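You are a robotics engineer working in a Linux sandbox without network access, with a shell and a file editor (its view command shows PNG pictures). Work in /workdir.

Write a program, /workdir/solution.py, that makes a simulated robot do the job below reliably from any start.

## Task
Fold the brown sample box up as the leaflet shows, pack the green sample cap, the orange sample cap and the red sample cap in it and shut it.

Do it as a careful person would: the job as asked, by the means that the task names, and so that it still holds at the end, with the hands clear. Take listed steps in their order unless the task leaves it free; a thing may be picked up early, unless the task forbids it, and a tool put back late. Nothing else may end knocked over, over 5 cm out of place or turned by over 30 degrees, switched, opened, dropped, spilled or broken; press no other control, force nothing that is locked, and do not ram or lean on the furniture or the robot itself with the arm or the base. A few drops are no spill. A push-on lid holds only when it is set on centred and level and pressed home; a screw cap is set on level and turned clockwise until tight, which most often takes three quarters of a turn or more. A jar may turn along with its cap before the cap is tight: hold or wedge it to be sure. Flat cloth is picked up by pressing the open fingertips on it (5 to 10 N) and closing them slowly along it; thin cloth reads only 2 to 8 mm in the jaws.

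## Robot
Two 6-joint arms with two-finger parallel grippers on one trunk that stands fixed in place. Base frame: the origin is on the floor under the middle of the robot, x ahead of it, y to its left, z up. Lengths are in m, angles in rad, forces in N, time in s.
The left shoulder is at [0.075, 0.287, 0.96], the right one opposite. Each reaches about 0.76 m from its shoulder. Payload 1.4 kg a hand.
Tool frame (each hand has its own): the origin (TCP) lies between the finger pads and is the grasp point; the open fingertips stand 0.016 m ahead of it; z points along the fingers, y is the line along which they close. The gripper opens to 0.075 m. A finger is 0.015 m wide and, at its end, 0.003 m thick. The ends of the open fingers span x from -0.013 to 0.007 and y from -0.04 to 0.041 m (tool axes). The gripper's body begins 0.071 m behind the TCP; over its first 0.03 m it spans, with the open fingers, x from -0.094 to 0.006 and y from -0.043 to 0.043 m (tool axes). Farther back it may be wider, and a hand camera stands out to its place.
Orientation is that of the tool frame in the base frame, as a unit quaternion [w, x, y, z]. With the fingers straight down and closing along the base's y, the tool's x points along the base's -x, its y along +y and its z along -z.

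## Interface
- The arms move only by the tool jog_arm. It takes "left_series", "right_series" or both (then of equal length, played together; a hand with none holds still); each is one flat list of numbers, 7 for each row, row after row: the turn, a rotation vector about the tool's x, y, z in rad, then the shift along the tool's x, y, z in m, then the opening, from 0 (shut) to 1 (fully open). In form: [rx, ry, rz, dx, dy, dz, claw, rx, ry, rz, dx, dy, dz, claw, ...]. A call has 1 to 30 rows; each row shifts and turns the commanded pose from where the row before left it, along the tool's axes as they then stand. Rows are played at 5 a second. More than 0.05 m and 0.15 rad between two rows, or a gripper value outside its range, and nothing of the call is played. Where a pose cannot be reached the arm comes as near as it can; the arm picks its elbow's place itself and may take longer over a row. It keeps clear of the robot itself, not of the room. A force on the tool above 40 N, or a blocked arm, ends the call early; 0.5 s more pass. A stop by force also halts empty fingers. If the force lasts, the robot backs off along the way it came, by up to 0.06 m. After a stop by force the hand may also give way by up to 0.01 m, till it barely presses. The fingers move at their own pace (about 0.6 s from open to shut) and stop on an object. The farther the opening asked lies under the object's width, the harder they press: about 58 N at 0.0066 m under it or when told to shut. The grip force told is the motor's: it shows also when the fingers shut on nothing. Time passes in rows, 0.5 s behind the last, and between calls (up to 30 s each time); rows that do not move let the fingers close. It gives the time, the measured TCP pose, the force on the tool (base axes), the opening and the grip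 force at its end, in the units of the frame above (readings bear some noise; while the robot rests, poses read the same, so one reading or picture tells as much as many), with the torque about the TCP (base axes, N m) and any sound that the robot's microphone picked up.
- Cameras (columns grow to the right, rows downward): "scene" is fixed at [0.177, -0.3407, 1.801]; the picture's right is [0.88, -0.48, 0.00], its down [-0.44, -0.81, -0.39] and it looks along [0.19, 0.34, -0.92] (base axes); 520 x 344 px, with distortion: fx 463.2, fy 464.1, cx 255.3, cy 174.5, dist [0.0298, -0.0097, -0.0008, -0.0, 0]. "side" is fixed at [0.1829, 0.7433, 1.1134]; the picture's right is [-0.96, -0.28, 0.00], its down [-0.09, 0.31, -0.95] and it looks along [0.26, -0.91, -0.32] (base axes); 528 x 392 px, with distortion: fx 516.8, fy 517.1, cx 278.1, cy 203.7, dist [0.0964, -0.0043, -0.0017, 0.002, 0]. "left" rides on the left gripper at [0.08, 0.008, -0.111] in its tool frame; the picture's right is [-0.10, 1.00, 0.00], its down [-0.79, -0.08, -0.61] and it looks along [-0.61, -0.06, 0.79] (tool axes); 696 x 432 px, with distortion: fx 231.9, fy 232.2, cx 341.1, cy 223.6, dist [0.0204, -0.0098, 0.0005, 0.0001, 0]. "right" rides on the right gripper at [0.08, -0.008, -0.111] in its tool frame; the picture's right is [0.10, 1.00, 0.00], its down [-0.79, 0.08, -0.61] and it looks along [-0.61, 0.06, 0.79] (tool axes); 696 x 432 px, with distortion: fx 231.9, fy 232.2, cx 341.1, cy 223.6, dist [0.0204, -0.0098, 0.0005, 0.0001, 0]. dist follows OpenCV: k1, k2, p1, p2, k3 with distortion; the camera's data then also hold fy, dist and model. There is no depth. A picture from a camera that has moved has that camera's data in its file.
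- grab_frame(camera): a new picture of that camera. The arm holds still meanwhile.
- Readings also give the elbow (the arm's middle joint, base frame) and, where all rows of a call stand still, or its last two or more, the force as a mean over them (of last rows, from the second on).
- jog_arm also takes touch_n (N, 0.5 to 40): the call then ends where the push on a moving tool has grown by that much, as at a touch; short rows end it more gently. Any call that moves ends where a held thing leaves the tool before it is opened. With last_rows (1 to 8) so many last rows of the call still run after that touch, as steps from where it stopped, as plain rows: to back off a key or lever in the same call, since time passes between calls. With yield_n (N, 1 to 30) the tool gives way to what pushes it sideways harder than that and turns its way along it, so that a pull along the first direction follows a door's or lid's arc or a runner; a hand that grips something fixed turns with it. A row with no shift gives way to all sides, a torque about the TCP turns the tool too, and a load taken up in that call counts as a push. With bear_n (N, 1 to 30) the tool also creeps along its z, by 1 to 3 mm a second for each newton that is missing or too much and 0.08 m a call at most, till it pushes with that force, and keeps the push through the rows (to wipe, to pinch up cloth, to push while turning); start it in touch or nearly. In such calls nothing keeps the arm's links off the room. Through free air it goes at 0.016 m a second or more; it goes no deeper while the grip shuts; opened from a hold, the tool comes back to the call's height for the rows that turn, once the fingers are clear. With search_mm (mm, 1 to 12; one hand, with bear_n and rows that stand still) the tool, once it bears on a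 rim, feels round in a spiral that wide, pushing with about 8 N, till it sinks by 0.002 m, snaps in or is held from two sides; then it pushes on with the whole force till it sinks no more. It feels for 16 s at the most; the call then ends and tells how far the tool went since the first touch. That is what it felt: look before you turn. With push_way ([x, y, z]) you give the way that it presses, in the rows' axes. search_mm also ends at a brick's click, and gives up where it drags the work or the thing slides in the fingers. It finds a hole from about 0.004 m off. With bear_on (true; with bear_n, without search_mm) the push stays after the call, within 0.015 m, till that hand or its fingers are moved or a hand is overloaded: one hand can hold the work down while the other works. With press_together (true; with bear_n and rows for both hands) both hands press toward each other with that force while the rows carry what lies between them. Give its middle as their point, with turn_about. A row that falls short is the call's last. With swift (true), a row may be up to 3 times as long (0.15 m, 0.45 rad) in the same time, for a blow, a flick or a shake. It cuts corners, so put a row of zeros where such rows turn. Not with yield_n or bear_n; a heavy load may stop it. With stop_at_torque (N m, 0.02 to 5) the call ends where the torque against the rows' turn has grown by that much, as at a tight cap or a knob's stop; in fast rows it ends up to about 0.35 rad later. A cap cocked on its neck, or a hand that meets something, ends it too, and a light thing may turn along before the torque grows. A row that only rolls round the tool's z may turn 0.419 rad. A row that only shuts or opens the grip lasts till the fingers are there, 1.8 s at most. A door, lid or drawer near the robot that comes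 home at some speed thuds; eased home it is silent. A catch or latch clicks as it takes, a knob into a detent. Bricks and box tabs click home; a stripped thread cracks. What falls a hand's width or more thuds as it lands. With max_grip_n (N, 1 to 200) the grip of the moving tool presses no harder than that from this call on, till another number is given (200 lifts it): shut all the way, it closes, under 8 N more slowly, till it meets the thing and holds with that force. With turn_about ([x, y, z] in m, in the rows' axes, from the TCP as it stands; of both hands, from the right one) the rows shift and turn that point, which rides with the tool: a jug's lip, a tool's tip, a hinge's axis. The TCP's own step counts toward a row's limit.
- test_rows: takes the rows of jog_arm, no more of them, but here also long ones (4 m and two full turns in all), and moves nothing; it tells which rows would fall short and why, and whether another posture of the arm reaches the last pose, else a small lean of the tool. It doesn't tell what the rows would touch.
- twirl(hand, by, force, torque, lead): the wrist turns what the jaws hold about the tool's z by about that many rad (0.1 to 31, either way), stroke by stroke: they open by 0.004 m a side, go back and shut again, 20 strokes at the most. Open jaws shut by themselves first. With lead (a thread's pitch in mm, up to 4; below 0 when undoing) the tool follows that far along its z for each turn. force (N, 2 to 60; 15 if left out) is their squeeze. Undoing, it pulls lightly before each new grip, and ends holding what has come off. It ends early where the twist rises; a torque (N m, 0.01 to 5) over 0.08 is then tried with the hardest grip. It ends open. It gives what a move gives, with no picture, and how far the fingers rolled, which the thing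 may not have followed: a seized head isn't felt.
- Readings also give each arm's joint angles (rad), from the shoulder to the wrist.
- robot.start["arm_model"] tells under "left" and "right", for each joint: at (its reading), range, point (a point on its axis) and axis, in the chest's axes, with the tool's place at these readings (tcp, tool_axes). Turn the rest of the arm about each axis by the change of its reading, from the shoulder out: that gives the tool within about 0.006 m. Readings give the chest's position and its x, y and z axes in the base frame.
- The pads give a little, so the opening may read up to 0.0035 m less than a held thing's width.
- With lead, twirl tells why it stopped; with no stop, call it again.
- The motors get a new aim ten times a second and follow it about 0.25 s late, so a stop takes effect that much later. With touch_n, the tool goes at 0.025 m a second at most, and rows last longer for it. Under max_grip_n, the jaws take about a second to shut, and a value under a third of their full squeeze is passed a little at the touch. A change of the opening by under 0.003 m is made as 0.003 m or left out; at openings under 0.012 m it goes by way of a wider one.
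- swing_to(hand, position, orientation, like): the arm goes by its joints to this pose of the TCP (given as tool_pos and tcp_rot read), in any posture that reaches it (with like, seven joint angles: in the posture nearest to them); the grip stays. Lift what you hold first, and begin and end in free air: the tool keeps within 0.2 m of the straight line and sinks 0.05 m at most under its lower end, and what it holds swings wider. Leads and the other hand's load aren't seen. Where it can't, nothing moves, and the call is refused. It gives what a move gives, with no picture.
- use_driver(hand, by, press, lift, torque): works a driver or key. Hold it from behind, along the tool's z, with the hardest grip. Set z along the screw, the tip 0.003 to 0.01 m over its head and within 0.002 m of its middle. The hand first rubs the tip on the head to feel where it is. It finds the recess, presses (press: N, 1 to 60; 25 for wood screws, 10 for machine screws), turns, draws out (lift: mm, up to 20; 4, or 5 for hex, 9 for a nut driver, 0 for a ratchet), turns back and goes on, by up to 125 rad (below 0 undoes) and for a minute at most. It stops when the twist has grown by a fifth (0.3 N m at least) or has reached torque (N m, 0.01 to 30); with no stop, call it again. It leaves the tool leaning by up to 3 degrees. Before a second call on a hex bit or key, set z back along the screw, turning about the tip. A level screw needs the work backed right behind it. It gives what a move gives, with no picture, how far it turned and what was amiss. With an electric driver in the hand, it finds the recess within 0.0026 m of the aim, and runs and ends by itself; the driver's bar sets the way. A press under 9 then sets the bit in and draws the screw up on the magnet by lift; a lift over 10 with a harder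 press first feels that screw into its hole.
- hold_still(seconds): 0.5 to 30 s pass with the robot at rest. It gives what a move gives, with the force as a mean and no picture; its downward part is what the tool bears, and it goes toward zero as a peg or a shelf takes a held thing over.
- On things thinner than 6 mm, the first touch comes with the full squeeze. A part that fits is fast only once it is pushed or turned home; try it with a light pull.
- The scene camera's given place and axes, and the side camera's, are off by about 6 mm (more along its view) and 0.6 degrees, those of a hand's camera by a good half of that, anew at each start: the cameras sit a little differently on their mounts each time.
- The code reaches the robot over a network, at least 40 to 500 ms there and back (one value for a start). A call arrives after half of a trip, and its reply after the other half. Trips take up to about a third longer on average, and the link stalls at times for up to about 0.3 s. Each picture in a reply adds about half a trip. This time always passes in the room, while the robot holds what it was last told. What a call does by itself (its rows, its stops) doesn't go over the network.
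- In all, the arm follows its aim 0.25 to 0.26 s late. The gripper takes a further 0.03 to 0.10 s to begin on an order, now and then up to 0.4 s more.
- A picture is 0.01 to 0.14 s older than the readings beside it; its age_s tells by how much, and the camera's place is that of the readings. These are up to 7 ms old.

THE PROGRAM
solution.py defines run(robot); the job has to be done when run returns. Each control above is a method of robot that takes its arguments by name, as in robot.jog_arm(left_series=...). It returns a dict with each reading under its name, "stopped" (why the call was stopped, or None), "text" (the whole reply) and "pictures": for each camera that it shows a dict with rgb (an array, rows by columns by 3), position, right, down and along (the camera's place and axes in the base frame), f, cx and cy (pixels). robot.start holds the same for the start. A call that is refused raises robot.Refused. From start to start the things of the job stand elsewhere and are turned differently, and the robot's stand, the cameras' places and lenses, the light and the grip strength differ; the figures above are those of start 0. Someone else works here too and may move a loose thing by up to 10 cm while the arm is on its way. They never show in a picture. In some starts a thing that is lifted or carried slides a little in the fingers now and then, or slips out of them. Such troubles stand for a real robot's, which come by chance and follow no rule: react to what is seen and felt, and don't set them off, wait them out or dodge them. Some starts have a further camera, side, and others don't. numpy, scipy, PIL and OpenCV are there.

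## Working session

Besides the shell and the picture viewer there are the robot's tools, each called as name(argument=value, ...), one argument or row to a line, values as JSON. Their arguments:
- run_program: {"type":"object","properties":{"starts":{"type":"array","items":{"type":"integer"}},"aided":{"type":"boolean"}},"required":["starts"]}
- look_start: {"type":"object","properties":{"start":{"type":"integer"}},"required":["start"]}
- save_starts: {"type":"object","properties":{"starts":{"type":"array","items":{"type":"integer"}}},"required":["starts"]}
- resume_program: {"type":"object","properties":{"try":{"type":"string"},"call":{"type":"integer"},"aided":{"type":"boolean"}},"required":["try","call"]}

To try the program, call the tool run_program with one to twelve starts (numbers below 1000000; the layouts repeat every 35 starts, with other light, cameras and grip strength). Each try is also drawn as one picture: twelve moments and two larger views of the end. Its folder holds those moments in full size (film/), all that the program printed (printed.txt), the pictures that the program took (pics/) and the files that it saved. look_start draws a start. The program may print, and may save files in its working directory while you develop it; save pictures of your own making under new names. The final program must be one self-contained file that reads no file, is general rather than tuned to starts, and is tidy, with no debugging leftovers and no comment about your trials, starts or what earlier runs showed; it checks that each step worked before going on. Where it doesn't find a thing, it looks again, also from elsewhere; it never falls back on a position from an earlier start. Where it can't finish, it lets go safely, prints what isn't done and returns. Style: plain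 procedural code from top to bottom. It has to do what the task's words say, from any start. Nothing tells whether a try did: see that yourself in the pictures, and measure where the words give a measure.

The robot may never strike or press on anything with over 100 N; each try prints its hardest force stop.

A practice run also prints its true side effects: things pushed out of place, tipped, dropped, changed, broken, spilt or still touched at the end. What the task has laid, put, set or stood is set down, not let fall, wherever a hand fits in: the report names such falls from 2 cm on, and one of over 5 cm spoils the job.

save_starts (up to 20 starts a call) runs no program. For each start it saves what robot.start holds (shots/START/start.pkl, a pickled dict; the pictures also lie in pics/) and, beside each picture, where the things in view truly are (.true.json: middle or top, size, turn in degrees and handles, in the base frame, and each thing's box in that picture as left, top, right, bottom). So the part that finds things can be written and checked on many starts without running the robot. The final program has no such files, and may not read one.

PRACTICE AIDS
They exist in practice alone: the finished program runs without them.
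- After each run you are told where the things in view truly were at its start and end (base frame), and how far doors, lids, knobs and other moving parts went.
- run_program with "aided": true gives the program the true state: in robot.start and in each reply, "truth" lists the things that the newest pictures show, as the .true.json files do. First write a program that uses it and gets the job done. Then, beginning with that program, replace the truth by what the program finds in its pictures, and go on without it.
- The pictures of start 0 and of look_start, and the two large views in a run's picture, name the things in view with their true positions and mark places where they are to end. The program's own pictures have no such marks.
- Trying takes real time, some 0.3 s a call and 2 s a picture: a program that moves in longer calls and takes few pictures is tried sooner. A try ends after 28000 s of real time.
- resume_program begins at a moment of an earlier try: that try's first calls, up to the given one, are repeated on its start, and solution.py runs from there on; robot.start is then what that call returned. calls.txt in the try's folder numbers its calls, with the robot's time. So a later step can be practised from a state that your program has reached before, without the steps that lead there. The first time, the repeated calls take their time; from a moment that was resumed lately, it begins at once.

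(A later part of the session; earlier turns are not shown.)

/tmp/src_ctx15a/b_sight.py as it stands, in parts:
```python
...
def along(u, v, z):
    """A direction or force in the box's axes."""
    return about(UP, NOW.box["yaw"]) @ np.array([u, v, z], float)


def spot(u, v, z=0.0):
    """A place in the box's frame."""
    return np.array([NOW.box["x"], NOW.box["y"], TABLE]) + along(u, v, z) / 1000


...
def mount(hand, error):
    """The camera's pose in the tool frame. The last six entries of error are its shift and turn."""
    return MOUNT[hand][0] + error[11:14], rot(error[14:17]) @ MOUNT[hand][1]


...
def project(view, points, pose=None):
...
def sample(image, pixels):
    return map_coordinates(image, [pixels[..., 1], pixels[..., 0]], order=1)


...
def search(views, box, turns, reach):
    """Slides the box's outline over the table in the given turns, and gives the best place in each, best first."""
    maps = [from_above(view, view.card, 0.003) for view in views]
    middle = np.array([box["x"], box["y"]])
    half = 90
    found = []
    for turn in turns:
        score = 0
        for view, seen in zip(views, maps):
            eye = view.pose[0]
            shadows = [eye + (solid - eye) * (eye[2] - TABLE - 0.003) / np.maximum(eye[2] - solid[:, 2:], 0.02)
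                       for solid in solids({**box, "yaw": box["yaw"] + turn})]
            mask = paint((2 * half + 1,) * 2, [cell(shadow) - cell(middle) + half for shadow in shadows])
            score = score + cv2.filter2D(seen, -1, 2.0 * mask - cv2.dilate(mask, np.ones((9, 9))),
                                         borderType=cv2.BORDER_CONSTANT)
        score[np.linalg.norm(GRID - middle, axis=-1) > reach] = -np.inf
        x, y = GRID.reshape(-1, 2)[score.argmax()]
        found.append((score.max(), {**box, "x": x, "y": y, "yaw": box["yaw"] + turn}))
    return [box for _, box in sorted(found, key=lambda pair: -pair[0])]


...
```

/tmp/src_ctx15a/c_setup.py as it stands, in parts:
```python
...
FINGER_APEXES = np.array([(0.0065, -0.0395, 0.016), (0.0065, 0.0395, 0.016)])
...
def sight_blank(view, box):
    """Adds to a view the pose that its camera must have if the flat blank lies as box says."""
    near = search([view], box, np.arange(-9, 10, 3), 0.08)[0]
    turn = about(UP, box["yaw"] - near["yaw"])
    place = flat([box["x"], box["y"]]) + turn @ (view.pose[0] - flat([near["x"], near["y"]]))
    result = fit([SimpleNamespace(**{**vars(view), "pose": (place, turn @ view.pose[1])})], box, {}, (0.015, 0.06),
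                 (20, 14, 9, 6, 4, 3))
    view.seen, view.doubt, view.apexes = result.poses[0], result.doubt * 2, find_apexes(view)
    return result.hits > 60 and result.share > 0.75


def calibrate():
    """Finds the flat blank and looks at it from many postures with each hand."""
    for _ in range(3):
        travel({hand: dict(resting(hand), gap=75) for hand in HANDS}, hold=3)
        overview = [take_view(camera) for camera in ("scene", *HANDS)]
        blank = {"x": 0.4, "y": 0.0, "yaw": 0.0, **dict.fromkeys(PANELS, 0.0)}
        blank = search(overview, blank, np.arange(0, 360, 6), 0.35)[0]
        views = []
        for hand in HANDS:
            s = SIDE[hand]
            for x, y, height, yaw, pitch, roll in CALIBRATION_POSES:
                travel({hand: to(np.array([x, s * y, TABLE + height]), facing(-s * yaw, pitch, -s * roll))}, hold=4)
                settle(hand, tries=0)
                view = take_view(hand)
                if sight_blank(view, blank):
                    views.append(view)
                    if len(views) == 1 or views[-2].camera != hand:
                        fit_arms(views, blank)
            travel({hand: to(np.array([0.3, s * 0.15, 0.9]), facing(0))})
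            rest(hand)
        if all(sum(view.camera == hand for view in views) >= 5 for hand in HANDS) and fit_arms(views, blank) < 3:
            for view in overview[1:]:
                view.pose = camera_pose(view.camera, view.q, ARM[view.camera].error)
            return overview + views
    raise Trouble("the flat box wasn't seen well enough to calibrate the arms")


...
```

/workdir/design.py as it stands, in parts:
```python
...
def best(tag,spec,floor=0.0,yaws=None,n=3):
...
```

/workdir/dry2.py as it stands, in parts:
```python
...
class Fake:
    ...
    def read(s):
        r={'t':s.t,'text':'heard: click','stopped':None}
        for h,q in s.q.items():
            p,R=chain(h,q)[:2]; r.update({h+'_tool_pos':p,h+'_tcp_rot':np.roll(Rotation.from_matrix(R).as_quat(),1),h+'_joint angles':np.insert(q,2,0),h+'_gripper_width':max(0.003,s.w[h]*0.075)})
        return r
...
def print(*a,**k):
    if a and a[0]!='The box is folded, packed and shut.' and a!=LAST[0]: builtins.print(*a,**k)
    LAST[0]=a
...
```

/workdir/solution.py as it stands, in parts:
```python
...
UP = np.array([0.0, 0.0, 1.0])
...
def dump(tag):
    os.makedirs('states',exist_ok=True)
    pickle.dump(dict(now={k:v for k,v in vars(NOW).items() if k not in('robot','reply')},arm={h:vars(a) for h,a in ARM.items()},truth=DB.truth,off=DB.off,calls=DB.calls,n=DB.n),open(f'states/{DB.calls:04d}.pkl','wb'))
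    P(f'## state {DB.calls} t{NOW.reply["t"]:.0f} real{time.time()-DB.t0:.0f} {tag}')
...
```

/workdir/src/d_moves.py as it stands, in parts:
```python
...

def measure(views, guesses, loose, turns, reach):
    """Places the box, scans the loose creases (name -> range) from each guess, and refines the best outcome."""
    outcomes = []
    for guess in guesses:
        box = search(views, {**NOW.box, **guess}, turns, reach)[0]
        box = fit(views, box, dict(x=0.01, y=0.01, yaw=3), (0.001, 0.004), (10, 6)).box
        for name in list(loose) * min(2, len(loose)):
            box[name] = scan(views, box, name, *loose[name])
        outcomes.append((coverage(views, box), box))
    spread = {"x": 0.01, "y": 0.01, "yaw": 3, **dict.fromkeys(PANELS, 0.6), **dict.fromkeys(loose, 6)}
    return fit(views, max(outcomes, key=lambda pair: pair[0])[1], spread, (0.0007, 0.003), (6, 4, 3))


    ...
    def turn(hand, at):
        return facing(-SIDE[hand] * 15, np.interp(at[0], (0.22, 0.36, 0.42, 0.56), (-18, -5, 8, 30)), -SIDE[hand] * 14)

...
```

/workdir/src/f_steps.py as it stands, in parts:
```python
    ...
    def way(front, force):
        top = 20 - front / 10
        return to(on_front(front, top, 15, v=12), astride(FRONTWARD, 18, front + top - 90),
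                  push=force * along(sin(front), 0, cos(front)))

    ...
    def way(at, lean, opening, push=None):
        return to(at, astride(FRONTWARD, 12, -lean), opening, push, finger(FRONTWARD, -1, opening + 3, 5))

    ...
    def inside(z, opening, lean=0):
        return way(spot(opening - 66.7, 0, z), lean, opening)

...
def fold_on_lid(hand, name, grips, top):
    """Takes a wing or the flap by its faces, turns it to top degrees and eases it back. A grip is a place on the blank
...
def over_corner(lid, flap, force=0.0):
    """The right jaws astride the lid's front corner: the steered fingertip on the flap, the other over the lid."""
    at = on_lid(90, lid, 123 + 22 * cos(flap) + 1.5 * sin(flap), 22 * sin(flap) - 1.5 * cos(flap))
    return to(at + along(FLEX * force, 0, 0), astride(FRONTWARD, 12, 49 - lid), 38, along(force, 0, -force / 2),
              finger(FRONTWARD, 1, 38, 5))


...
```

```bash
cd /workdir; python3 - <<'E'
def sub(f,a,b,n=1):
    s=open(f).read(); assert s.count(a)==n,(f,a,s.count(a)); open(f,'w').write(s.replace(a,b))
sub('src/b_sight.py','in the given turns, and gives the best place in each, best first."""','in the given turns, and gives the box where it fits best."""')
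sub('src/b_sight.py','    return [box for _, box in sorted(found, key=lambda pair: -pair[0])]','    return max(found, key=lambda pair: pair[0])[1]')
sub('src/c_setup.py','0.08)[0]','0.08)')
sub('src/c_setup.py','0.35)[0]','0.35)')
sub('src/d_moves.py','turns, reach)[0]','turns, reach)')
E
grep -n "search(" src/*.py | cut -c1-140; cat src/[a-z]_*.py > solution.py; python3 -m pyflakes solution.py; wc solution.py; awk 'length>125{print FILENAME": "FNR": "length}' solution.py
python3 - <<'E'
import ast,re,collections
s=open('/workdir/solution.py').read(); t=ast.parse(s)
names=[n.name for n in t.body if isinstance(n,(ast.FunctionDef,ast.ClassDef))]+[x.id for n in t.body if isinstance(n,ast.Assign) for tt in n.targets for x in ast.walk(tt) if isinstance(x,ast.Name)]
use=collections.Counter(x.id for x in ast.walk(t) if isinstance(x,ast.Name) and isinstance(x.ctx,ast.Load))
print('unused',[n for n in names if not use[n]])
for f in ast.walk(t):
    if isinstance(f,ast.FunctionDef):
        u={x.id for x in ast.walk(f) if isinstance(x,ast.Name)}
        for a in f.args.args:
            if a.arg not in u: print('unused arg',f.name,a.arg)
import random; random.seed(16); print([(n,n%35) for n in [35*random.randrange(4,20000)+l for l in (22,25,27,33)]+[random.randrange(200,999999) for _ in range(8)]])
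E
python3 dry2.py 3 | tail -3; cp -r src /tmp/src_ctx16a
```

```text
src/a_arms.py:277:        stop = re.search(r"stopped in row (\d+)", text)
src/b_sight.py:192:def search(views, box, turns, reach):
src/c_setup.py:70:    near = search([view], box, np.arange(-9, 10, 3), 0.08)
src/c_setup.py:85:        blank = search(overview, blank, np.arange(0, 360, 6), 0.35)
src/d_moves.py:12:        box = search(views, {**NOW.box, **guess}, turns, reach)
 1713 10571 81086 solution.py
solution.py: 579: 126
solution.py: 1572: 127
solution.py: 1647: 126
solution.py: 1657: 127
solution.py: 1678: 130
unused ['run']
[(414772, 22), (538290, 25), (551207, 27), (326933, 33), (437406, 11), (237854, 29), (468661, 11), (6337, 2), (429608, 18), (895827, 2), (689854, 4), (745739, 29)]
3 0.15 0.63 -0.40 t1130 010010112111 g[32 28]>[24 45] o[22-24]>[40-36] o[40-36]>[52-36] r[37-28]>[56-28] g[24 45]>[25-18] g[25-18]>[27-27]
      box 4 fold_on_lid<fold_wings r[ 33 -15  84]
python3.13: No module named pyflakes
```

```bash
cd /workdir; awk 'length>120{print FILENAME":"FNR": "$0}' src/[a-z]_*.py; python3 - <<'E'
import ast,builtins
s=open('/workdir/solution.py').read(); t=ast.parse(s)
imp=[a.asname or a.name for n in t.body if isinstance(n,(ast.Import,ast.ImportFrom)) for a in n.names]
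loads={x.id for x in ast.walk(t) if isinstance(x,ast.Name) and isinstance(x.ctx,ast.Load)}
stores={x.id for x in ast.walk(t) if isinstance(x,ast.Name) and not isinstance(x.ctx,ast.Load)}|{a.arg for x in ast.walk(t) if isinstance(x,ast.arguments) for a in x.args+[y for y in (x.vararg,x.kwarg) if y]}|{x.name for x in ast.walk(t) if isinstance(x,(ast.FunctionDef,ast.ClassDef,ast.ExceptHandler))}
print('unused imports',[i for i in imp if i not in loads],'undefined',loads-stores-set(imp)-set(dir(builtins)))
E
```

```text
src/b_sight.py:158:     """Adds card (1 on card, -1 on the table, 0 on anything else) and the log colours as they differ from the table's."""
src/b_sight.py:224:     exposed &= (np.abs(sample(view.card, pixels + across * 4)) > 0.3) & (np.abs(sample(view.card, pixels - across * 4)) > 0.3)
src/b_sight.py:279:     return max(np.arange(low, high + 1, 4.0), key=lambda a: coverage(views, {**box, name: a}) - 0.5 * abs(a - box[name]))
src/c_setup.py:54:             parts.append(np.ma.filled(project(view, FINGER_APEXES, mount(hand, errors[hand])) - pixels, 0).ravel() / 0.6)
src/c_setup.py:116:     return {"green": (green - red > 0.35) & (green - blue > 0.22), "orange": fiery & yellowish, "red": fiery & ~yellowish}
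src/d_moves.py:171: DRAG_POINTS = [(u, s * v) for s in (1, -1) for u, v in ((-88, 121), (0, 122), (85, 121), (180, 111))] + [(246, 0), (-134, 0)]
src/d_moves.py:201:         if all(can_reach(hand, at + lift * UP, turn(hand, at)) for hand in HANDS for at in tips[hand] for lift in (0, 0.05)):
src/d_moves.py:225:     options = [(-10 * share + pitch / 20 - 3 * SIDE[hand] * pose(share / 2, s, 0, 0)[0][1], hand, share, s, heading, pitch)
src/e_caps.py:26:     gaps = [np.maximum(sample(far, cell(balls)), balls[..., 2] - top) - HAND_BALLS[:, 3] for top, far in around.values()]
src/f_steps.py:130:         go("right", way(spot(-50, 0, 54), 30, 43, along(2, 0, 0)), way(spot(-31, 0, 48), 24, 41, along(2, 0, -1)), step=0.01)
src/f_steps.py:131:     servo({"right": [inside(36, 35, 12), inside(28, 33, 4), inside(21, 31), inside(16, 29), inside(15, 27)]}, 14, step=0.008)
src/f_steps.py:272:     jobs = [(hand + " wing", hand, OTHER[hand] + " wing", [(196, -SIDE[hand] * 117, slant) for slant in (27, 22, 32, 17)], 153)
src/f_steps.py:277:         achieve("fold the " + name, lambda: NOW.box[name] > top * KEPT - 16, lambda: fold_on_lid(hand, name, grips, top),
src/f_steps.py:347:     go("left", *[dict(behind_back(*step), push=np.zeros(3)) for step in ((88, 50), (78, 60), (60, 62), (42, 62))], step=0.012)
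src/f_steps.py:357:     move({"left": [backstop(max(2, force)) for *_, force in path], "right": [over_corner(*step) for step in path]}, step=0.005)
src/f_steps.py:378:           "right": [to(spot(-61, 0, 60), level, push=along(1, 0, -3)), to(spot(-63, 0, 44.5), push=-9 * UP)]}, step=0.006, hold=2)
unused imports [] undefined set()
```

```bash
cd /workdir; python3 - <<'E'
import ast,glob
before=ast.dump(ast.parse(''.join(open(f).read() for f in sorted(glob.glob('src/[a-z]_*.py')))))
def sub(f,a,b,n=1):
    f='src/'+f; s=open(f).read(); assert s.count(a)==n,(f,a,s.count(a)); open(f,'w').write(s.replace(a,b))
sub('b_sight.py','''    exposed &= (np.abs(sample(view.card, pixels + across * 4)) > 0.3) & (np.abs(sample(view.card, pixels - across * 4)) > 0.3)''','''    exposed &= ((np.abs(sample(view.card, pixels + across * 4)) > 0.3)
                & (np.abs(sample(view.card, pixels - across * 4)) > 0.3))''')
sub('b_sight.py','''4.0), key=lambda a: cov''','''4.0),
               key=lambda a: cov''')
sub('c_setup.py','''(green - blue > 0.22), "orange"''','''(green - blue > 0.22),
            "orange"''')
sub('d_moves.py','''DRAG_POINTS = [(u, s * v) for s in (1, -1) for u, v in ((-88, 121), (0, 122), (85, 121), (180, 111))] + [(246, 0), (-134, 0)]''','''DRAG_POINTS = ([(u, s * v) for s in (1, -1) for u, v in ((-88, 121), (0, 122), (85, 121), (180, 111))]
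               + [(246, 0), (-134, 0)])''')
sub('d_moves.py','''turn(hand, at)) for hand in HANDS for at in tips[hand]''','''turn(hand, at))
               for hand in HANDS for at in tips[hand]''')
sub('d_moves.py','''[0][1], hand, share, s, heading, pitch)''','''[0][1],
                hand, share, s, heading, pitch)''')
sub('e_caps.py','''HAND_BALLS[:, 3] for top, far''','''HAND_BALLS[:, 3]
            for top, far''')
sub('f_steps.py','''along(2, 0, 0)), way(spot(-31''','''along(2, 0, 0)),
           way(spot(-31''')
sub('f_steps.py','''inside(15, 27)]}, 14,''','''inside(15, 27)]},
          14,''')
sub('f_steps.py','''+ " wing", [(196,''','''+ " wing",
             [(196,''')
sub('f_steps.py','''(27, 22, 32, 17)], 153)
            for hand''','''(27, 22, 32, 17)], 153) for hand''')
sub('f_steps.py','''KEPT - 16, lambda: fold_on_lid(hand, name, grips, top),
                4,''','''KEPT - 16,
                lambda: fold_on_lid(hand, name, grips, top), 4,''')
sub('f_steps.py','''(42, 62))], step=0.012)''','''(42, 62))],
       step=0.012)''')
sub('f_steps.py','''in path], "right": [over_corner(*step) for step in path]}, step''','''in path],
          "right": [over_corner(*step) for step in path]}, step''')
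sub('f_steps.py','''push=-9 * UP)]}, step=0.006, hold=2)''','''push=-9 * UP)]},
         step=0.006, hold=2)''')
assert before==ast.dump(ast.parse(''.join(open(f).read() for f in sorted(glob.glob('src/[a-z]_*.py')))))
sub('b_sight.py',"and the log colours as they differ from the table's.","and the log colours, less those of the table.")
sub('c_setup.py','''            parts.append(np.ma.filled(project(view, FINGER_APEXES, mount(hand, errors[hand])) - pixels, 0).ravel() / 0.6)''','''            expected = project(view, FINGER_APEXES, mount(hand, errors[hand]))
            parts.append(np.ma.filled(expected - pixels, 0).ravel() / 0.6)''')
E
cat src/[a-z]_*.py > solution.py; awk 'length>120' solution.py | wc -l; python3 -c "import solution"; rm -rf /tmp/src_ctx16a; cp -r src /tmp/src_ctx16a; cp solution.py /tmp/final_a.py
```

```text
0
```

run_program(
  starts=[414772,538290,551207,326933,437406,237854,468661,6337,429608,895827,689854,745739],
)

```text
start 414772: the program ran to its end; ended at 1190 s after 627 calls; force stops 0; side effects: none; picture: runs/074_start414772/film.png
truly, at the start (base frame, m): brown sample box middle [0.432, -0.05, 0.741], turned -87.0 degrees; sample cap middle [0.487, 0.24, 0.753], turned -156.0 degrees; brown sample box inside top [0.433, -0.05, 0.743], turned -87.0 degrees; sample cap middle [0.303, -0.276, 0.753], turned -146.0 degrees; sample cap middle [0.544, -0.249, 0.753], turned 48.0 degrees; brown sample box left front ear middle [0.336, 0.066, 0.741], turned to -0.0 degrees (shut 90.0, open 0.0); brown sample box right front ear middle [0.35, -0.177, 0.741], turned to -0.0 degrees (shut 90.0, open 0.0); brown sample box left side middle [0.425, 0.072, 0.741], turned to 0.0 degrees (shut 90.0, open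 0.0); brown sample box right side middle [0.438, -0.172, 0.741], turned to 0.0 degrees (shut 90.0, open 0.0); brown sample box wall top middle [0.321, -0.056, 0.741], turned to -0.0 degrees (shut 90.0, open 0.0); brown sample box front wall middle [0.345, -0.055, 0.741], turned to -0.0 degrees (shut 90.0, open 0.0); brown sample box inner wall middle [0.297, -0.058, 0.741], turned to 0.0 degrees (shut 90.0, open 0.0); brown sample box left back ear middle [0.512, 0.076, 0.741], turned to 0.0 degrees (shut 90.0, open 0.0); brown sample box right back ear middle [0.525, -0.167, 0.741], turned to 0.0 degrees (shut 90.0, open 0.0); brown sample box back wall middle [0.519, -0.046, 0.741], turned to -0.0 degrees (shut 90.0, open 0.0); brown sample box left lid wing middle [0.597, 0.071, 0.741], turned to 0.0 degrees (shut 90.0, open 0.0)
truly, at the end (base frame, m): brown sample box middle [0.364, -0.055, 0.741], turned 8.0 degrees; sample cap middle [0.313, -0.071, 0.756], turned -149.0 degrees; brown sample box inside top [0.364, -0.053, 0.743], turned 8.0 degrees; sample cap middle [0.364, -0.029, 0.756], turned -139.0 degrees; sample cap middle [0.425, -0.057, 0.756], turned 58.0 degrees; brown sample box left front ear middle [0.299, -0.129, 0.762], turned to 89.5 degrees (shut 90.0, open 0.0); brown sample box wall top middle [0.374, -0.118, 0.782], turned to 90.8 degrees (shut 90.0, open 0.0); brown sample box front wall middle [0.374, -0.121, 0.762], turned to 89.3 degrees (shut 90.0, open 0.0); brown sample box inner wall middle [0.373, -0.114, 0.762], turned to 88.4 degrees (shut 90.0, open 0.0); brown sample box lid flap middle [0.372, -0.11, 0.76], turned to 84.6 degrees (shut 90.0, open 0.0); brown sample box left side middle [0.264, -0.07, 0.762], turned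 to 90.2 degrees (shut 90.0, open 0.0); brown sample box left lid wing middle [0.268, -0.065, 0.764], turned to 89.7 degrees (shut 90.0, open 0.0); brown sample box right front ear middle [0.449, -0.107, 0.762], turned to 89.5 degrees (shut 90.0, open 0.0); brown sample box lid middle [0.364, -0.049, 0.779], turned to 94.9 degrees (shut 90.0, open 0.0); brown sample box back wall middle [0.355, 0.011, 0.762], turned to 88.2 degrees (shut 90.0, open 0.0); brown sample box left back ear middle [0.278, -0.004, 0.762], turned to 89.4 degrees (shut 90.0, open 0.0)
truly, parts that move: brown sample box left front ear turns from 90 (shut) to 0 (open) degrees: -0 at the start, -30.1 to 145.8 on the way, 89.5 at the end; brown sample box right front ear turns from 90 (shut) to 0 (open) degrees: -0 at the start, -33.8 to 146.1 on the way, 89.5 at the end; brown sample box left side turns from 90 (shut) to 0 (open) degrees: 0 at the start, -0.1 to 149 on the way, 90.2 at the end; brown sample box right side turns from 90 (shut) to 0 (open) degrees: 0 at the start, -0.1 to 149.6 on the way, 89.6 at the end; brown sample box wall top turns from 90 (shut) to 0 (open) degrees: -0 at the start, -0.1 to 98.5 on the way, 90.8 at the end; brown sample box front wall turns from 90 (shut) to 0 (open) degrees: -0 at the start, -0.1 to 90.6 on the way, 89.3 at the end; brown sample box inner wall turns from 90 (shut) to 0 (open) degrees: 0 at the start, -2.6 to 108.3 on the way, 88.4 at the end; brown sample box left back ear turns from 90 (shut) to 0 (open) degrees: 0 at the start, -30.8 to 144.6 on the way, 89.4 at the end
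The box is folded, packed and shut.

start 538290: the program ran to its end; ended at 1474 s after 681 calls; force stops 1, the hardest at 40 N; side effects: none; picture: runs/074_start538290/film.png
truly, at the start (base frame, m): brown sample box middle [0.433, -0.043, 0.741], turned -43.0 degrees; sample cap middle [0.358, 0.209, 0.753], turned -125.0 degrees; brown sample box inside top [0.434, -0.042, 0.743], turned -43.0 degrees; sample cap middle [0.342, -0.282, 0.753], turned 105.0 degrees; sample cap middle [0.58, -0.23, 0.753], turned -150.0 degrees; brown sample box left side middle [0.343, 0.04, 0.741], turned to 0.0 degrees (shut 90.0, open 0.0); brown sample box left back ear middle [0.403, 0.103, 0.741], turned to 0.0 degrees (shut 90.0, open 0.0); brown sample box left front ear middle [0.283, -0.025, 0.741], turned to -0.0 degrees (shut 90.0, open 0.0); brown sample box left lid wing middle [0.468, 0.159, 0.741], turned to 0.0 degrees (shut 90.0, open 0.0); brown sample box back wall middle [0.492, 0.02, 0.741], turned to -0.0 degrees (shut 90.0, open 0.0); brown sample box inner wall middle [0.34, -0.141, 0.741], turned to 0.0 degrees (shut 90.0, open 0.0); brown sample box wall top middle [0.356, -0.124, 0.741], turned to -0.0 degrees (shut 90.0, open 0.0); brown sample box front wall middle [0.373, -0.107, 0.741], turned to -0.0 degrees (shut 90.0, open 0.0); brown sample box right front ear middle [0.461, -0.192, 0.741], turned to -0.0 degrees (shut 90.0, open 0.0); brown sample box lid middle [0.548, 0.08, 0.741], turned to -0.0 degrees (shut 90.0, open 0.0); brown sample box right side middle [0.522, -0.127, 0.741], turned to 0.0 degrees (shut 90.0, open 0.0)
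truly, at the end (base frame, m): brown sample box middle [0.372, -0.059, 0.741], turned 7.0 degrees; sample cap middle [0.317, -0.076, 0.756], turned -119.0 degrees; brown sample box inside top [0.372, -0.057, 0.743], turned 7.0 degrees; sample cap middle [0.37, -0.034, 0.756], turned 110.0 degrees; sample cap middle [0.436, -0.062, 0.756], turned -142.0 degrees; brown sample box left front ear middle [0.305, -0.131, 0.762], turned to 89.5 degrees (shut 90.0, open 0.0); brown sample box wall top middle [0.38, -0.122, 0.782], turned to 94.2 degrees (shut 90.0, open 0.0); brown sample box front wall middle [0.38, -0.125, 0.762], turned to 89.3 degrees (shut 90.0, open 0.0); brown sample box inner wall middle [0.379, -0.118, 0.762], turned to 84.8 degrees (shut 90.0, open 0.0); brown sample box lid flap middle [0.379, -0.114, 0.76], turned to 83.8 degrees (shut 90.0, open 0.0); brown sample box left side middle [0.272, -0.071, 0.762], turned to 90.1 degrees (shut 90.0, open 0.0); brown sample box left lid wing middle [0.275, -0.065, 0.764], turned to 88.9 degrees (shut 90.0, open 0.0); brown sample box right front ear middle [0.455, -0.113, 0.762], turned to 89.5 degrees (shut 90.0, open 0.0); brown sample box lid middle [0.372, -0.052, 0.78], turned to 95.6 degrees (shut 90.0, open 0.0); brown sample box back wall middle [0.364, 0.008, 0.762], turned to 87.1 degrees (shut 90.0, open 0.0); brown sample box left back ear middle [0.287, -0.005, 0.762], turned to 89.3 degrees (shut 90.0, open 0.0)
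truly, parts that move: brown sample box left side turns from 90 (shut) to 0 (open) degrees: 0 at the start, 0 to 149 on the way, 90.1 at the end; brown sample box left back ear turns from 90 (shut) to 0 (open) degrees: 0 at the start, -32.2 to 145.1 on the way, 89.3 at the end; brown sample box left front ear turns from 90 (shut) to 0 (open) degrees: -0 at the start, -31.6 to 145.3 on the way, 89.5 at the end; brown sample box left lid wing turns from 90 (shut) to 0 (open) degrees: 0 at the start, -0.1 to 151.3 on the way, 88.9 at the end; brown sample box back wall turns from 90 (shut) to 0 (open) degrees: -0 at the start, -0.3 to 90.7 on the way, 87.1 at the end; brown sample box inner wall turns from 90 (shut) to 0 (open) degrees: 0 at the start, -2.9 to 101.3 on the way, 84.8 at the end; brown sample box wall top turns from 90 (shut) to 0 (open) degrees: -0 at the start, -0 to 98.6 on the way, 94.2 at the end; brown sample box front wall turns from 90 (shut) to 0 (open) degrees: -0 at the start, -0.5 to 90.7 on the way, 89.3 at the end
orange cap: the right hand isn't holding the cap, or holds card with it
turn the blank round: a move was cut short (stopped in row 22 (right hand): the force on the tool passed its limit at 40 N (the readings are from after the stop); the commanded pose is now the measured one)
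The box is folded, packed and shut.

start 551207: the program ran to its end; ended at 1252 s after 609 calls; force stops 0; side effects: none; picture: runs/074_start551207/film.png
truly, at the start (base frame, m): brown sample box middle [0.475, 0.012, 0.741], turned 115.0 degrees; sample cap middle [0.395, 0.209, 0.753], turned 17.0 degrees; brown sample box inside top [0.473, 0.012, 0.743], turned 115.0 degrees; sample cap middle [0.374, -0.262, 0.753], turned -145.0 degrees; sample cap middle [0.281, -0.334, 0.753], turned -20.0 degrees; brown sample box left lid wing middle [0.368, -0.163, 0.741], turned to 0.0 degrees (shut 90.0, open 0.0); brown sample box left back ear middle [0.449, -0.135, 0.741], turned to 0.0 degrees (shut 90.0, open 0.0); brown sample box lid flap middle [0.252, -0.094, 0.741], turned to 0.0 degrees (shut 90.0, open 0.0); brown sample box lid middle [0.322, -0.06, 0.741], turned to -0.0 degrees (shut 90.0, open 0.0); brown sample box right lid wing middle [0.272, 0.04, 0.741], turned to 0.0 degrees (shut 90.0, open 0.0); brown sample box right back ear middle [0.344, 0.085, 0.741], turned to 0.0 degrees (shut 90.0, open 0.0); brown sample box back wall middle [0.396, -0.025, 0.741], turned to -0.0 degrees (shut 90.0, open 0.0); brown sample box left side middle [0.527, -0.098, 0.741], turned to 0.0 degrees (shut 90.0, open 0.0); brown sample box right side middle [0.422, 0.123, 0.741], turned to 0.0 degrees (shut 90.0, open 0.0); brown sample box right front ear middle [0.503, 0.161, 0.741], turned to -0.0 degrees (shut 90.0, open 0.0); brown sample box left front ear middle [0.608, -0.059, 0.741], turned to -0.0 degrees (shut 90.0, open 0.0)
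truly, at the end (base frame, m): brown sample box middle [0.35, -0.058, 0.741], turned 8.0 degrees; sample cap middle [0.293, -0.078, 0.756], turned -3.0 degrees; brown sample box inside top [0.35, -0.057, 0.743], turned 8.0 degrees; sample cap middle [0.347, -0.034, 0.756], turned -136.0 degrees; sample cap middle [0.415, -0.061, 0.756], turned -56.0 degrees; brown sample box left front ear middle [0.284, -0.132, 0.762], turned to 89.5 degrees (shut 90.0, open 0.0); brown sample box wall top middle [0.359, -0.121, 0.783], turned to 87.9 degrees (shut 90.0, open 0.0); brown sample box front wall middle [0.359, -0.125, 0.762], turned to 89.3 degrees (shut 90.0, open 0.0); brown sample box inner wall middle [0.358, -0.118, 0.763], turned to 91.2 degrees (shut 90.0, open 0.0); brown sample box lid flap middle [0.358, -0.113, 0.76], turned to 83.4 degrees (shut 90.0, open 0.0); brown sample box left side middle [0.25, -0.072, 0.762], turned to 90.1 degrees (shut 90.0, open 0.0); brown sample box left lid wing middle [0.253, -0.067, 0.764], turned to 89.4 degrees (shut 90.0, open 0.0); brown sample box right front ear middle [0.434, -0.111, 0.762], turned to 89.5 degrees (shut 90.0, open 0.0); brown sample box lid middle [0.349, -0.051, 0.779], turned to 95.9 degrees (shut 90.0, open 0.0); brown sample box back wall middle [0.341, 0.009, 0.762], turned to 87.1 degrees (shut 90.0, open 0.0); brown sample box left back ear middle [0.264, -0.006, 0.762], turned to 89.3 degrees (shut 90.0, open 0.0)
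truly, parts that move: brown sample box left lid wing turns from 90 (shut) to 0 (open) degrees: 0 at the start, 0 to 151.3 on the way, 89.4 at the end; brown sample box left back ear turns from 90 (shut) to 0 (open) degrees: 0 at the start, -32.3 to 144.7 on the way, 89.3 at the end; brown sample box lid flap turns from 90 (shut) to 0 (open) degrees: 0 at the start, -5 to 115.3 on the way, 83.4 at the end; brown sample box lid turns from 90 (shut) to 0 (open) degrees: -0 at the start, -2.3 to 95.9 on the way, 95.9 at the end; brown sample box right lid wing turns from 90 (shut) to 0 (open) degrees: 0 at the start, -0.5 to 151.6 on the way, 89.6 at the end; brown sample box right back ear turns from 90 (shut) to 0 (open) degrees: 0 at the start, -31 to 144.5 on the way, 89.3 at the end; brown sample box back wall turns from 90 (shut) to 0 (open) degrees: -0 at the start, -0.4 to 90.7 on the way, 87.1 at the end; brown sample box left side turns from 90 (shut) to 0 (open) degrees: 0 at the start, 0 to 149.1 on the way, 90.1 at the end
The box is folded, packed and shut.

start 326933: the program ran to its end; ended at 1325 s after 640 calls; force stops 0; side effects: none; picture: runs/074_start326933/film.png
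truly, at the start (base frame, m): brown sample box middle [0.339, -0.077, 0.741], turned -94.0 degrees; sample cap middle [0.438, 0.269, 0.753], turned 141.0 degrees; brown sample box inside top [0.341, -0.077, 0.743], turned -94.0 degrees; sample cap middle [0.349, -0.328, 0.753], turned 137.0 degrees; sample cap middle [0.599, -0.286, 0.753], turned -22.0 degrees; brown sample box right side middle [0.331, -0.199, 0.741], turned to 0.0 degrees (shut 90.0, open 0.0); brown sample box right back ear middle [0.418, -0.204, 0.741], turned to 0.0 degrees (shut 90.0, open 0.0); brown sample box right front ear middle [0.243, -0.193, 0.741], turned to -0.0 degrees (shut 90.0, open 0.0); brown sample box left front ear middle [0.258, 0.051, 0.741], turned to 0.0 degrees (shut 90.0, open 0.0); brown sample box left side middle [0.346, 0.045, 0.741], turned to 0.0 degrees (shut 90.0, open 0.0); brown sample box right lid wing middle [0.503, -0.199, 0.741], turned to 0.0 degrees (shut 90.0, open 0.0); brown sample box front wall middle [0.252, -0.071, 0.741], turned to -0.0 degrees (shut 90.0, open 0.0); brown sample box wall top middle [0.228, -0.07, 0.741], turned to -0.0 degrees (shut 90.0, open 0.0); brown sample box inner wall middle [0.205, -0.068, 0.741], turned to -0.0 degrees (shut 90.0, open 0.0); brown sample box back wall middle [0.426, -0.082, 0.741], turned to -0.0 degrees (shut 90.0, open 0.0); brown sample box left back ear middle [0.433, 0.04, 0.741], turned to 0.0 degrees (shut 90.0, open 0.0)
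truly, at the end (base frame, m): brown sample box middle [0.369, -0.055, 0.741], turned 8.0 degrees; sample cap middle [0.312, -0.073, 0.756], turned 151.0 degrees; brown sample box inside top [0.369, -0.053, 0.743], turned 8.0 degrees; sample cap middle [0.364, -0.031, 0.756], turned 145.0 degrees; sample cap middle [0.428, -0.057, 0.756], turned -13.0 degrees; brown sample box left front ear middle [0.304, -0.128, 0.762], turned to 89.5 degrees (shut 90.0, open 0.0); brown sample box wall top middle [0.378, -0.117, 0.782], turned to 90.8 degrees (shut 90.0, open 0.0); brown sample box front wall middle [0.379, -0.121, 0.762], turned to 89.3 degrees (shut 90.0, open 0.0); brown sample box inner wall middle [0.378, -0.114, 0.762], turned to 88.2 degrees (shut 90.0, open 0.0); brown sample box lid flap middle [0.377, -0.109, 0.76], turned to 84.4 degrees (shut 90.0, open 0.0); brown sample box left side middle [0.269, -0.069, 0.762], turned to 90.6 degrees (shut 90.0, open 0.0); brown sample box left lid wing middle [0.273, -0.064, 0.764], turned to 89.7 degrees (shut 90.0, open 0.0); brown sample box right front ear middle [0.454, -0.106, 0.762], turned to 89.5 degrees (shut 90.0, open 0.0); brown sample box back wall middle [0.36, 0.012, 0.762], turned to 87.7 degrees (shut 90.0, open 0.0); brown sample box lid middle [0.368, -0.048, 0.779], turned to 95.2 degrees (shut 90.0, open 0.0); brown sample box left back ear middle [0.283, -0.003, 0.762], turned to 89.4 degrees (shut 90.0, open 0.0)
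truly, parts that move: brown sample box right side turns from 90 (shut) to 0 (open) degrees: 0 at the start, 0 to 148.3 on the way, 89.6 at the end; brown sample box right back ear turns from 90 (shut) to 0 (open) degrees: 0 at the start, -29.1 to 144.7 on the way, 89.3 at the end; brown sample box right front ear turns from 90 (shut) to 0 (open) degrees: -0 at the start, -28.5 to 145.6 on the way, 89.5 at the end; brown sample box left front ear turns from 90 (shut) to 0 (open) degrees: 0 at the start, -30.6 to 146 on the way, 89.5 at the end; brown sample box left side turns from 90 (shut) to 0 (open) degrees: 0 at the start, -0.1 to 148.8 on the way, 90.6 at the end; brown sample box right lid wing turns from 90 (shut) to 0 (open) degrees: 0 at the start, -0.1 to 152.5 on the way, 89.6 at the end; brown sample box front wall turns from 90 (shut) to 0 (open) degrees: -0 at the start, -0.2 to 90.7 on the way, 89.3 at the end; brown sample box wall top turns from 90 (shut) to 0 (open) degrees: -0 at the start, -0.1 to 98.6 on the way, 90.8 at the end
The box is folded, packed and shut.

start 437406: the program ran to its end; ended at 1325 s after 644 calls; force stops 0; side effects: none; picture: runs/074_start437406/film.png
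truly, at the start (base frame, m): brown sample box middle [0.487, -0.045, 0.741], turned 73.0 degrees; sample cap middle [0.377, 0.207, 0.753], turned 176.0 degrees; brown sample box inside top [0.486, -0.045, 0.743], turned 73.0 degrees; sample cap middle [0.349, -0.268, 0.753], turned 5.0 degrees; sample cap middle [0.463, -0.367, 0.753], turned 152.0 degrees; brown sample box lid flap middle [0.251, 0.025, 0.741], turned to 0.0 degrees (shut 90.0, open 0.0); brown sample box lid middle [0.325, 0.003, 0.741], turned to -0.0 degrees (shut 90.0, open 0.0); brown sample box left back ear middle [0.37, -0.137, 0.741], turned to 0.0 degrees (shut 90.0, open 0.0); brown sample box right lid wing middle [0.355, 0.111, 0.741], turned to 0.0 degrees (shut 90.0, open 0.0); brown sample box left lid wing middle [0.291, -0.104, 0.741], turned to 0.0 degrees (shut 90.0, open 0.0); brown sample box left side middle [0.452, -0.162, 0.741], turned to 0.0 degrees (shut 90.0, open 0.0); brown sample box back wall middle [0.404, -0.02, 0.741], turned to -0.0 degrees (shut 90.0, open 0.0); brown sample box right back ear middle [0.439, 0.096, 0.741], turned to 0.0 degrees (shut 90.0, open 0.0); brown sample box left front ear middle [0.538, -0.188, 0.741], turned to 0.0 degrees (shut 90.0, open 0.0); brown sample box right side middle [0.522, 0.072, 0.741], turned to 0.0 degrees (shut 90.0, open 0.0); brown sample box front wall middle [0.571, -0.07, 0.741], turned to -0.0 degrees (shut 90.0, open 0.0)
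truly, at the end (base frame, m): brown sample box middle [0.367, -0.064, 0.741], turned 7.0 degrees; sample cap middle [0.306, -0.086, 0.756], turned -180.0 degrees; brown sample box inside top [0.367, -0.062, 0.743], turned 7.0 degrees; sample cap middle [0.361, -0.041, 0.756], turned 12.0 degrees; sample cap middle [0.422, -0.069, 0.756], turned 116.0 degrees; brown sample box left front ear middle [0.3, -0.136, 0.762], turned to 89.5 degrees (shut 90.0, open 0.0); brown sample box wall top middle [0.375, -0.127, 0.783], turned to 89.2 degrees (shut 90.0, open 0.0); brown sample box front wall middle [0.375, -0.13, 0.762], turned to 89.3 degrees (shut 90.0, open 0.0); brown sample box inner wall middle [0.374, -0.123, 0.763], turned to 89.9 degrees (shut 90.0, open 0.0); brown sample box lid flap middle [0.374, -0.119, 0.76], turned to 83.7 degrees (shut 90.0, open 0.0); brown sample box left side middle [0.267, -0.076, 0.762], turned to 90.4 degrees (shut 90.0, open 0.0); brown sample box left lid wing middle [0.27, -0.07, 0.764], turned to 89.0 degrees (shut 90.0, open 0.0); brown sample box lid middle [0.367, -0.057, 0.779], turned to 95.7 degrees (shut 90.0, open 0.0); brown sample box back wall middle [0.36, 0.003, 0.762], turned to 87.2 degrees (shut 90.0, open 0.0); brown sample box left back ear middle [0.283, -0.01, 0.762], turned to 89.3 degrees (shut 90.0, open 0.0); leaflet middle [0.554, 0.5, 0.873], turned -90.0 degrees
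truly, parts that move: brown sample box lid flap turns from 90 (shut) to 0 (open) degrees: 0 at the start, -4.2 to 117.1 on the way, 83.7 at the end; brown sample box lid turns from 90 (shut) to 0 (open) degrees: -0 at the start, -0.6 to 95.7 on the way, 95.7 at the end; brown sample box left back ear turns from 90 (shut) to 0 (open) degrees: 0 at the start, -30.8 to 144.3 on the way, 89.3 at the end; brown sample box right lid wing turns from 90 (shut) to 0 (open) degrees: 0 at the start, 0 to 152.2 on the way, 89.5 at the end; brown sample box left lid wing turns from 90 (shut) to 0 (open) degrees: 0 at the start, 0 to 152 on the way, 89 at the end; brown sample box left side turns from 90 (shut) to 0 (open) degrees: 0 at the start, 0 to 148.7 on the way, 90.4 at the end; brown sample box back wall turns from 90 (shut) to 0 (open) degrees: -0 at the start, -0.7 to 90.7 on the way, 87.2 at the end; brown sample box right back ear turns from 90 (shut) to 0 (open) degrees: 0 at the start, -30.3 to 144.5 on the way, 89.3 at the end
red cap: the right hand isn't holding the cap, or holds card with it
The box is folded, packed and shut.

start 237854: the program ran to its end; ended at 207 s after 113 calls; force stops 0; side effects: none; picture: runs/074_start237854/film.png
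truly, at the start (base frame, m): brown sample box middle [0.469, -0.087, 0.741], turned -51.0 degrees; sample cap middle [0.485, 0.221, 0.753], turned 63.0 degrees; brown sample box inside top [0.47, -0.086, 0.743], turned -51.0 degrees; sample cap middle [0.321, -0.296, 0.753], turned 168.0 degrees; sample cap middle [0.43, -0.386, 0.753], turned 135.0 degrees; brown sample box inner wall middle [0.364, -0.171, 0.741], turned to 0.0 degrees (shut 90.0, open 0.0); brown sample box wall top middle [0.382, -0.157, 0.741], turned to -0.0 degrees (shut 90.0, open 0.0); brown sample box left front ear middle [0.323, -0.048, 0.741], turned to 0.0 degrees (shut 90.0, open 0.0); brown sample box front wall middle [0.401, -0.142, 0.741], turned to -0.0 degrees (shut 90.0, open 0.0); brown sample box left side middle [0.392, 0.008, 0.741], turned to 0.0 degrees (shut 90.0, open 0.0); brown sample box right front ear middle [0.476, -0.238, 0.741], turned to 0.0 degrees (shut 90.0, open 0.0); brown sample box left back ear middle [0.46, 0.062, 0.741], turned to 0.0 degrees (shut 90.0, open 0.0); brown sample box right side middle [0.545, -0.182, 0.741], turned to 0.0 degrees (shut 90.0, open 0.0); brown sample box left lid wing middle [0.532, 0.108, 0.741], turned to 0.0 degrees (shut 90.0, open 0.0); brown sample box back wall middle [0.537, -0.032, 0.741], turned to -0.0 degrees (shut 90.0, open 0.0); brown sample box right back ear middle [0.612, -0.128, 0.741], turned to 0.0 degrees (shut 90.0, open 0.0)
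truly, at the end (base frame, m): brown sample box middle [0.469, -0.087, 0.741], turned -51.0 degrees; sample cap middle [0.485, 0.221, 0.753], turned 63.0 degrees; brown sample box inside top [0.47, -0.086, 0.743], turned -51.0 degrees; sample cap middle [0.321, -0.296, 0.753], turned 168.0 degrees; sample cap middle [0.43, -0.386, 0.753], turned 135.0 degrees; brown sample box inner wall middle [0.364, -0.171, 0.741], turned to 0.0 degrees (shut 90.0, open 0.0); brown sample box wall top middle [0.382, -0.157, 0.741], turned to -0.0 degrees (shut 90.0, open 0.0); brown sample box right front ear middle [0.476, -0.238, 0.741], turned to 0.0 degrees (shut 90.0, open 0.0); brown sample box front wall middle [0.401, -0.142, 0.741], turned to -0.0 degrees (shut 90.0, open 0.0); leaflet middle [0.554, 0.5, 0.873], turned -90.0 degrees; brown sample box left front ear middle [0.323, -0.048, 0.741], turned to 0.0 degrees (shut 90.0, open 0.0); brown sample box right side middle [0.545, -0.182, 0.741], turned to 0.0 degrees (shut 90.0, open 0.0); brown sample box left back ear middle [0.46, 0.062, 0.741], turned to 0.0 degrees (shut 90.0, open 0.0); brown sample box left side middle [0.392, 0.008, 0.741], turned to 0.0 degrees (shut 90.0, open 0.0); brown sample box left lid wing middle [0.532, 0.108, 0.741], turned to 0.0 degrees (shut 90.0, open 0.0)
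truly, parts that move: brown sample box inner wall turns from 90 (shut) to 0 (open) degrees: 0 at the start, 0 to 0 on the way, 0 at the end; brown sample box wall top turns from 90 (shut) to 0 (open) degrees: -0 at the start, -0 to -0 on the way, -0 at the end; brown sample box left front ear turns from 90 (shut) to 0 (open) degrees: 0 at the start, 0 to 0 on the way, 0 at the end; brown sample box front wall turns from 90 (shut) to 0 (open) degrees: -0 at the start, -0 to -0 on the way, -0 at the end; brown sample box left side turns from 90 (shut) to 0 (open) degrees: 0 at the start, 0 to 0 on the way, 0 at the end; brown sample box right front ear turns from 90 (shut) to 0 (open) degrees: 0 at the start, 0 to 0 on the way, 0 at the end; brown sample box left back ear turns from 90 (shut) to 0 (open) degrees: 0 at the start, 0 to 0 on the way, 0 at the end; brown sample box right side turns from 90 (shut) to 0 (open) degrees: 0 at the start, 0 to 0 on the way, 0 at the end
Stopped: the flat box wasn't seen well enough to calibrate the arms. Not done: finding the things, the sides, the ears, the front wall, the back wall, the wings and the flap, packing the caps, shutting the lid.

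start 468661: the program ran to its end; ended at 1346 s after 608 calls; force stops 0; side effects: none; picture: runs/074_start468661/film.png
truly, at the start (base frame, m): brown sample box middle [0.487, -0.045, 0.741], turned 73.0 degrees; sample cap middle [0.377, 0.207, 0.753], turned 176.0 degrees; brown sample box inside top [0.486, -0.045, 0.743], turned 73.0 degrees; sample cap middle [0.349, -0.268, 0.753], turned 5.0 degrees; sample cap middle [0.463, -0.367, 0.753], turned 152.0 degrees; brown sample box lid flap middle [0.251, 0.025, 0.741], turned to 0.0 degrees (shut 90.0, open 0.0); brown sample box lid middle [0.325, 0.003, 0.741], turned to -0.0 degrees (shut 90.0, open 0.0); brown sample box right lid wing middle [0.355, 0.111, 0.741], turned to 0.0 degrees (shut 90.0, open 0.0); brown sample box back wall middle [0.404, -0.02, 0.741], turned to -0.0 degrees (shut 90.0, open 0.0); brown sample box left lid wing middle [0.291, -0.104, 0.741], turned to 0.0 degrees (shut 90.0, open 0.0); brown sample box right back ear middle [0.439, 0.096, 0.741], turned to 0.0 degrees (shut 90.0, open 0.0); brown sample box left back ear middle [0.37, -0.137, 0.741], turned to 0.0 degrees (shut 90.0, open 0.0); brown sample box left side middle [0.452, -0.162, 0.741], turned to 0.0 degrees (shut 90.0, open 0.0); brown sample box right side middle [0.522, 0.072, 0.741], turned to 0.0 degrees (shut 90.0, open 0.0); brown sample box left front ear middle [0.538, -0.188, 0.741], turned to 0.0 degrees (shut 90.0, open 0.0); brown sample box front wall middle [0.571, -0.07, 0.741], turned to -0.0 degrees (shut 90.0, open 0.0)
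truly, at the end (base frame, m): brown sample box middle [0.37, -0.067, 0.741], turned 6.0 degrees; sample cap middle [0.31, -0.085, 0.756], turned -178.0 degrees; brown sample box inside top [0.37, -0.066, 0.743], turned 6.0 degrees; sample cap middle [0.366, -0.041, 0.756], turned 13.0 degrees; sample cap middle [0.425, -0.072, 0.756], turned 160.0 degrees; brown sample box left front ear middle [0.301, -0.139, 0.762], turned to 89.5 degrees (shut 90.0, open 0.0); brown sample box wall top middle [0.377, -0.131, 0.783], turned to 89.7 degrees (shut 90.0, open 0.0); brown sample box front wall middle [0.377, -0.134, 0.762], turned to 89.3 degrees (shut 90.0, open 0.0); brown sample box inner wall middle [0.376, -0.127, 0.762], turned to 89.3 degrees (shut 90.0, open 0.0); brown sample box lid flap middle [0.376, -0.122, 0.76], turned to 84.0 degrees (shut 90.0, open 0.0); brown sample box left side middle [0.269, -0.078, 0.762], turned to 89.9 degrees (shut 90.0, open 0.0); brown sample box left lid wing middle [0.272, -0.073, 0.764], turned to 89.0 degrees (shut 90.0, open 0.0); brown sample box lid middle [0.369, -0.06, 0.779], turned to 95.5 degrees (shut 90.0, open 0.0); brown sample box right front ear middle [0.452, -0.122, 0.762], turned to 89.5 degrees (shut 90.0, open 0.0); brown sample box back wall middle [0.362, 0.0, 0.762], turned to 87.4 degrees (shut 90.0, open 0.0); brown sample box left back ear middle [0.285, -0.013, 0.762], turned to 89.3 degrees (shut 90.0, open 0.0)
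truly, parts that move: brown sample box lid flap turns from 90 (shut) to 0 (open) degrees: 0 at the start, -3.8 to 116.6 on the way, 84 at the end; brown sample box lid turns from 90 (shut) to 0 (open) degrees: -0 at the start, -2.1 to 95.5 on the way, 95.5 at the end; brown sample box right lid wing turns from 90 (shut) to 0 (open) degrees: 0 at the start, 0 to 151.6 on the way, 89.1 at the end; brown sample box back wall turns from 90 (shut) to 0 (open) degrees: -0 at the start, -0.5 to 90.7 on the way, 87.4 at the end; brown sample box left lid wing turns from 90 (shut) to 0 (open) degrees: 0 at the start, 0 to 151.5 on the way, 89 at the end; brown sample box right back ear turns from 90 (shut) to 0 (open) degrees: 0 at the start, -29 to 144.4 on the way, 89.3 at the end; brown sample box left back ear turns from 90 (shut) to 0 (open) degrees: 0 at the start, -27.8 to 145 on the way, 89.3 at the end; brown sample box left side turns from 90 (shut) to 0 (open) degrees: 0 at the start, 0 to 148 on the way, 89.9 at the end
The box is folded, packed and shut.

start 6337: the program ran to its end; ended at 1275 s after 608 calls; force stops 0; side effects: none; picture: runs/074_start6337/film.png
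truly, at the start (base frame, m): brown sample box middle [0.377, -0.04, 0.741], turned -166.0 degrees; sample cap middle [0.368, 0.231, 0.753], turned 111.0 degrees; brown sample box inside top [0.377, -0.042, 0.743], turned -166.0 degrees; sample cap middle [0.272, -0.4, 0.753], turned 124.0 degrees; sample cap middle [0.415, -0.38, 0.753], turned 139.0 degrees; brown sample box right front ear middle [0.237, 0.017, 0.741], turned to -0.0 degrees (shut 90.0, open 0.0); brown sample box front wall middle [0.356, 0.044, 0.741], turned to -0.0 degrees (shut 90.0, open 0.0); brown sample box wall top middle [0.35, 0.068, 0.741], turned to -0.0 degrees (shut 90.0, open 0.0); brown sample box right side middle [0.258, -0.069, 0.741], turned to 0.0 degrees (shut 90.0, open 0.0); brown sample box inner wall middle [0.344, 0.09, 0.741], turned to 0.0 degrees (shut 90.0, open 0.0); brown sample box right lid wing middle [0.309, -0.234, 0.741], turned to 0.0 degrees (shut 90.0, open 0.0); brown sample box right back ear middle [0.279, -0.153, 0.741], turned to 0.0 degrees (shut 90.0, open 0.0); brown sample box lid middle [0.417, -0.205, 0.741], turned to -0.0 degrees (shut 90.0, open 0.0); brown sample box lid flap middle [0.435, -0.28, 0.741], turned to 0.0 degrees (shut 90.0, open 0.0); brown sample box back wall middle [0.397, -0.125, 0.741], turned to -0.0 degrees (shut 90.0, open 0.0); brown sample box left front ear middle [0.474, 0.075, 0.741], turned to -0.0 degrees (shut 90.0, open 0.0)
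truly, at the end (base frame, m): brown sample box middle [0.361, -0.064, 0.741], turned 6.0 degrees; sample cap middle [0.3, -0.08, 0.756], turned 88.0 degrees; brown sample box inside top [0.361, -0.062, 0.743], turned 6.0 degrees; sample cap middle [0.356, -0.039, 0.756], turned 114.0 degrees; sample cap middle [0.416, -0.069, 0.756], turned 104.0 degrees; brown sample box left front ear middle [0.293, -0.135, 0.762], turned to 89.5 degrees (shut 90.0, open 0.0); brown sample box wall top middle [0.368, -0.127, 0.783], turned to 90.5 degrees (shut 90.0, open 0.0); brown sample box front wall middle [0.368, -0.13, 0.762], turned to 89.3 degrees (shut 90.0, open 0.0); brown sample box inner wall middle [0.367, -0.123, 0.762], turned to 88.5 degrees (shut 90.0, open 0.0); brown sample box lid flap middle [0.367, -0.119, 0.764], turned to 85.1 degrees (shut 90.0, open 0.0); brown sample box left side middle [0.26, -0.075, 0.762], turned to 90.3 degrees (shut 90.0, open 0.0); brown sample box left lid wing middle [0.264, -0.07, 0.766], turned to 88.6 degrees (shut 90.0, open 0.0); leaflet middle [0.504, 0.5, 0.873], turned -90.0 degrees; brown sample box right front ear middle [0.443, -0.118, 0.762], turned to 89.5 degrees (shut 90.0, open 0.0); brown sample box lid middle [0.36, -0.057, 0.781], turned to 94.3 degrees (shut 90.0, open 0.0); brown sample box back wall middle [0.353, 0.004, 0.762], turned to 87.0 degrees (shut 90.0, open 0.0)
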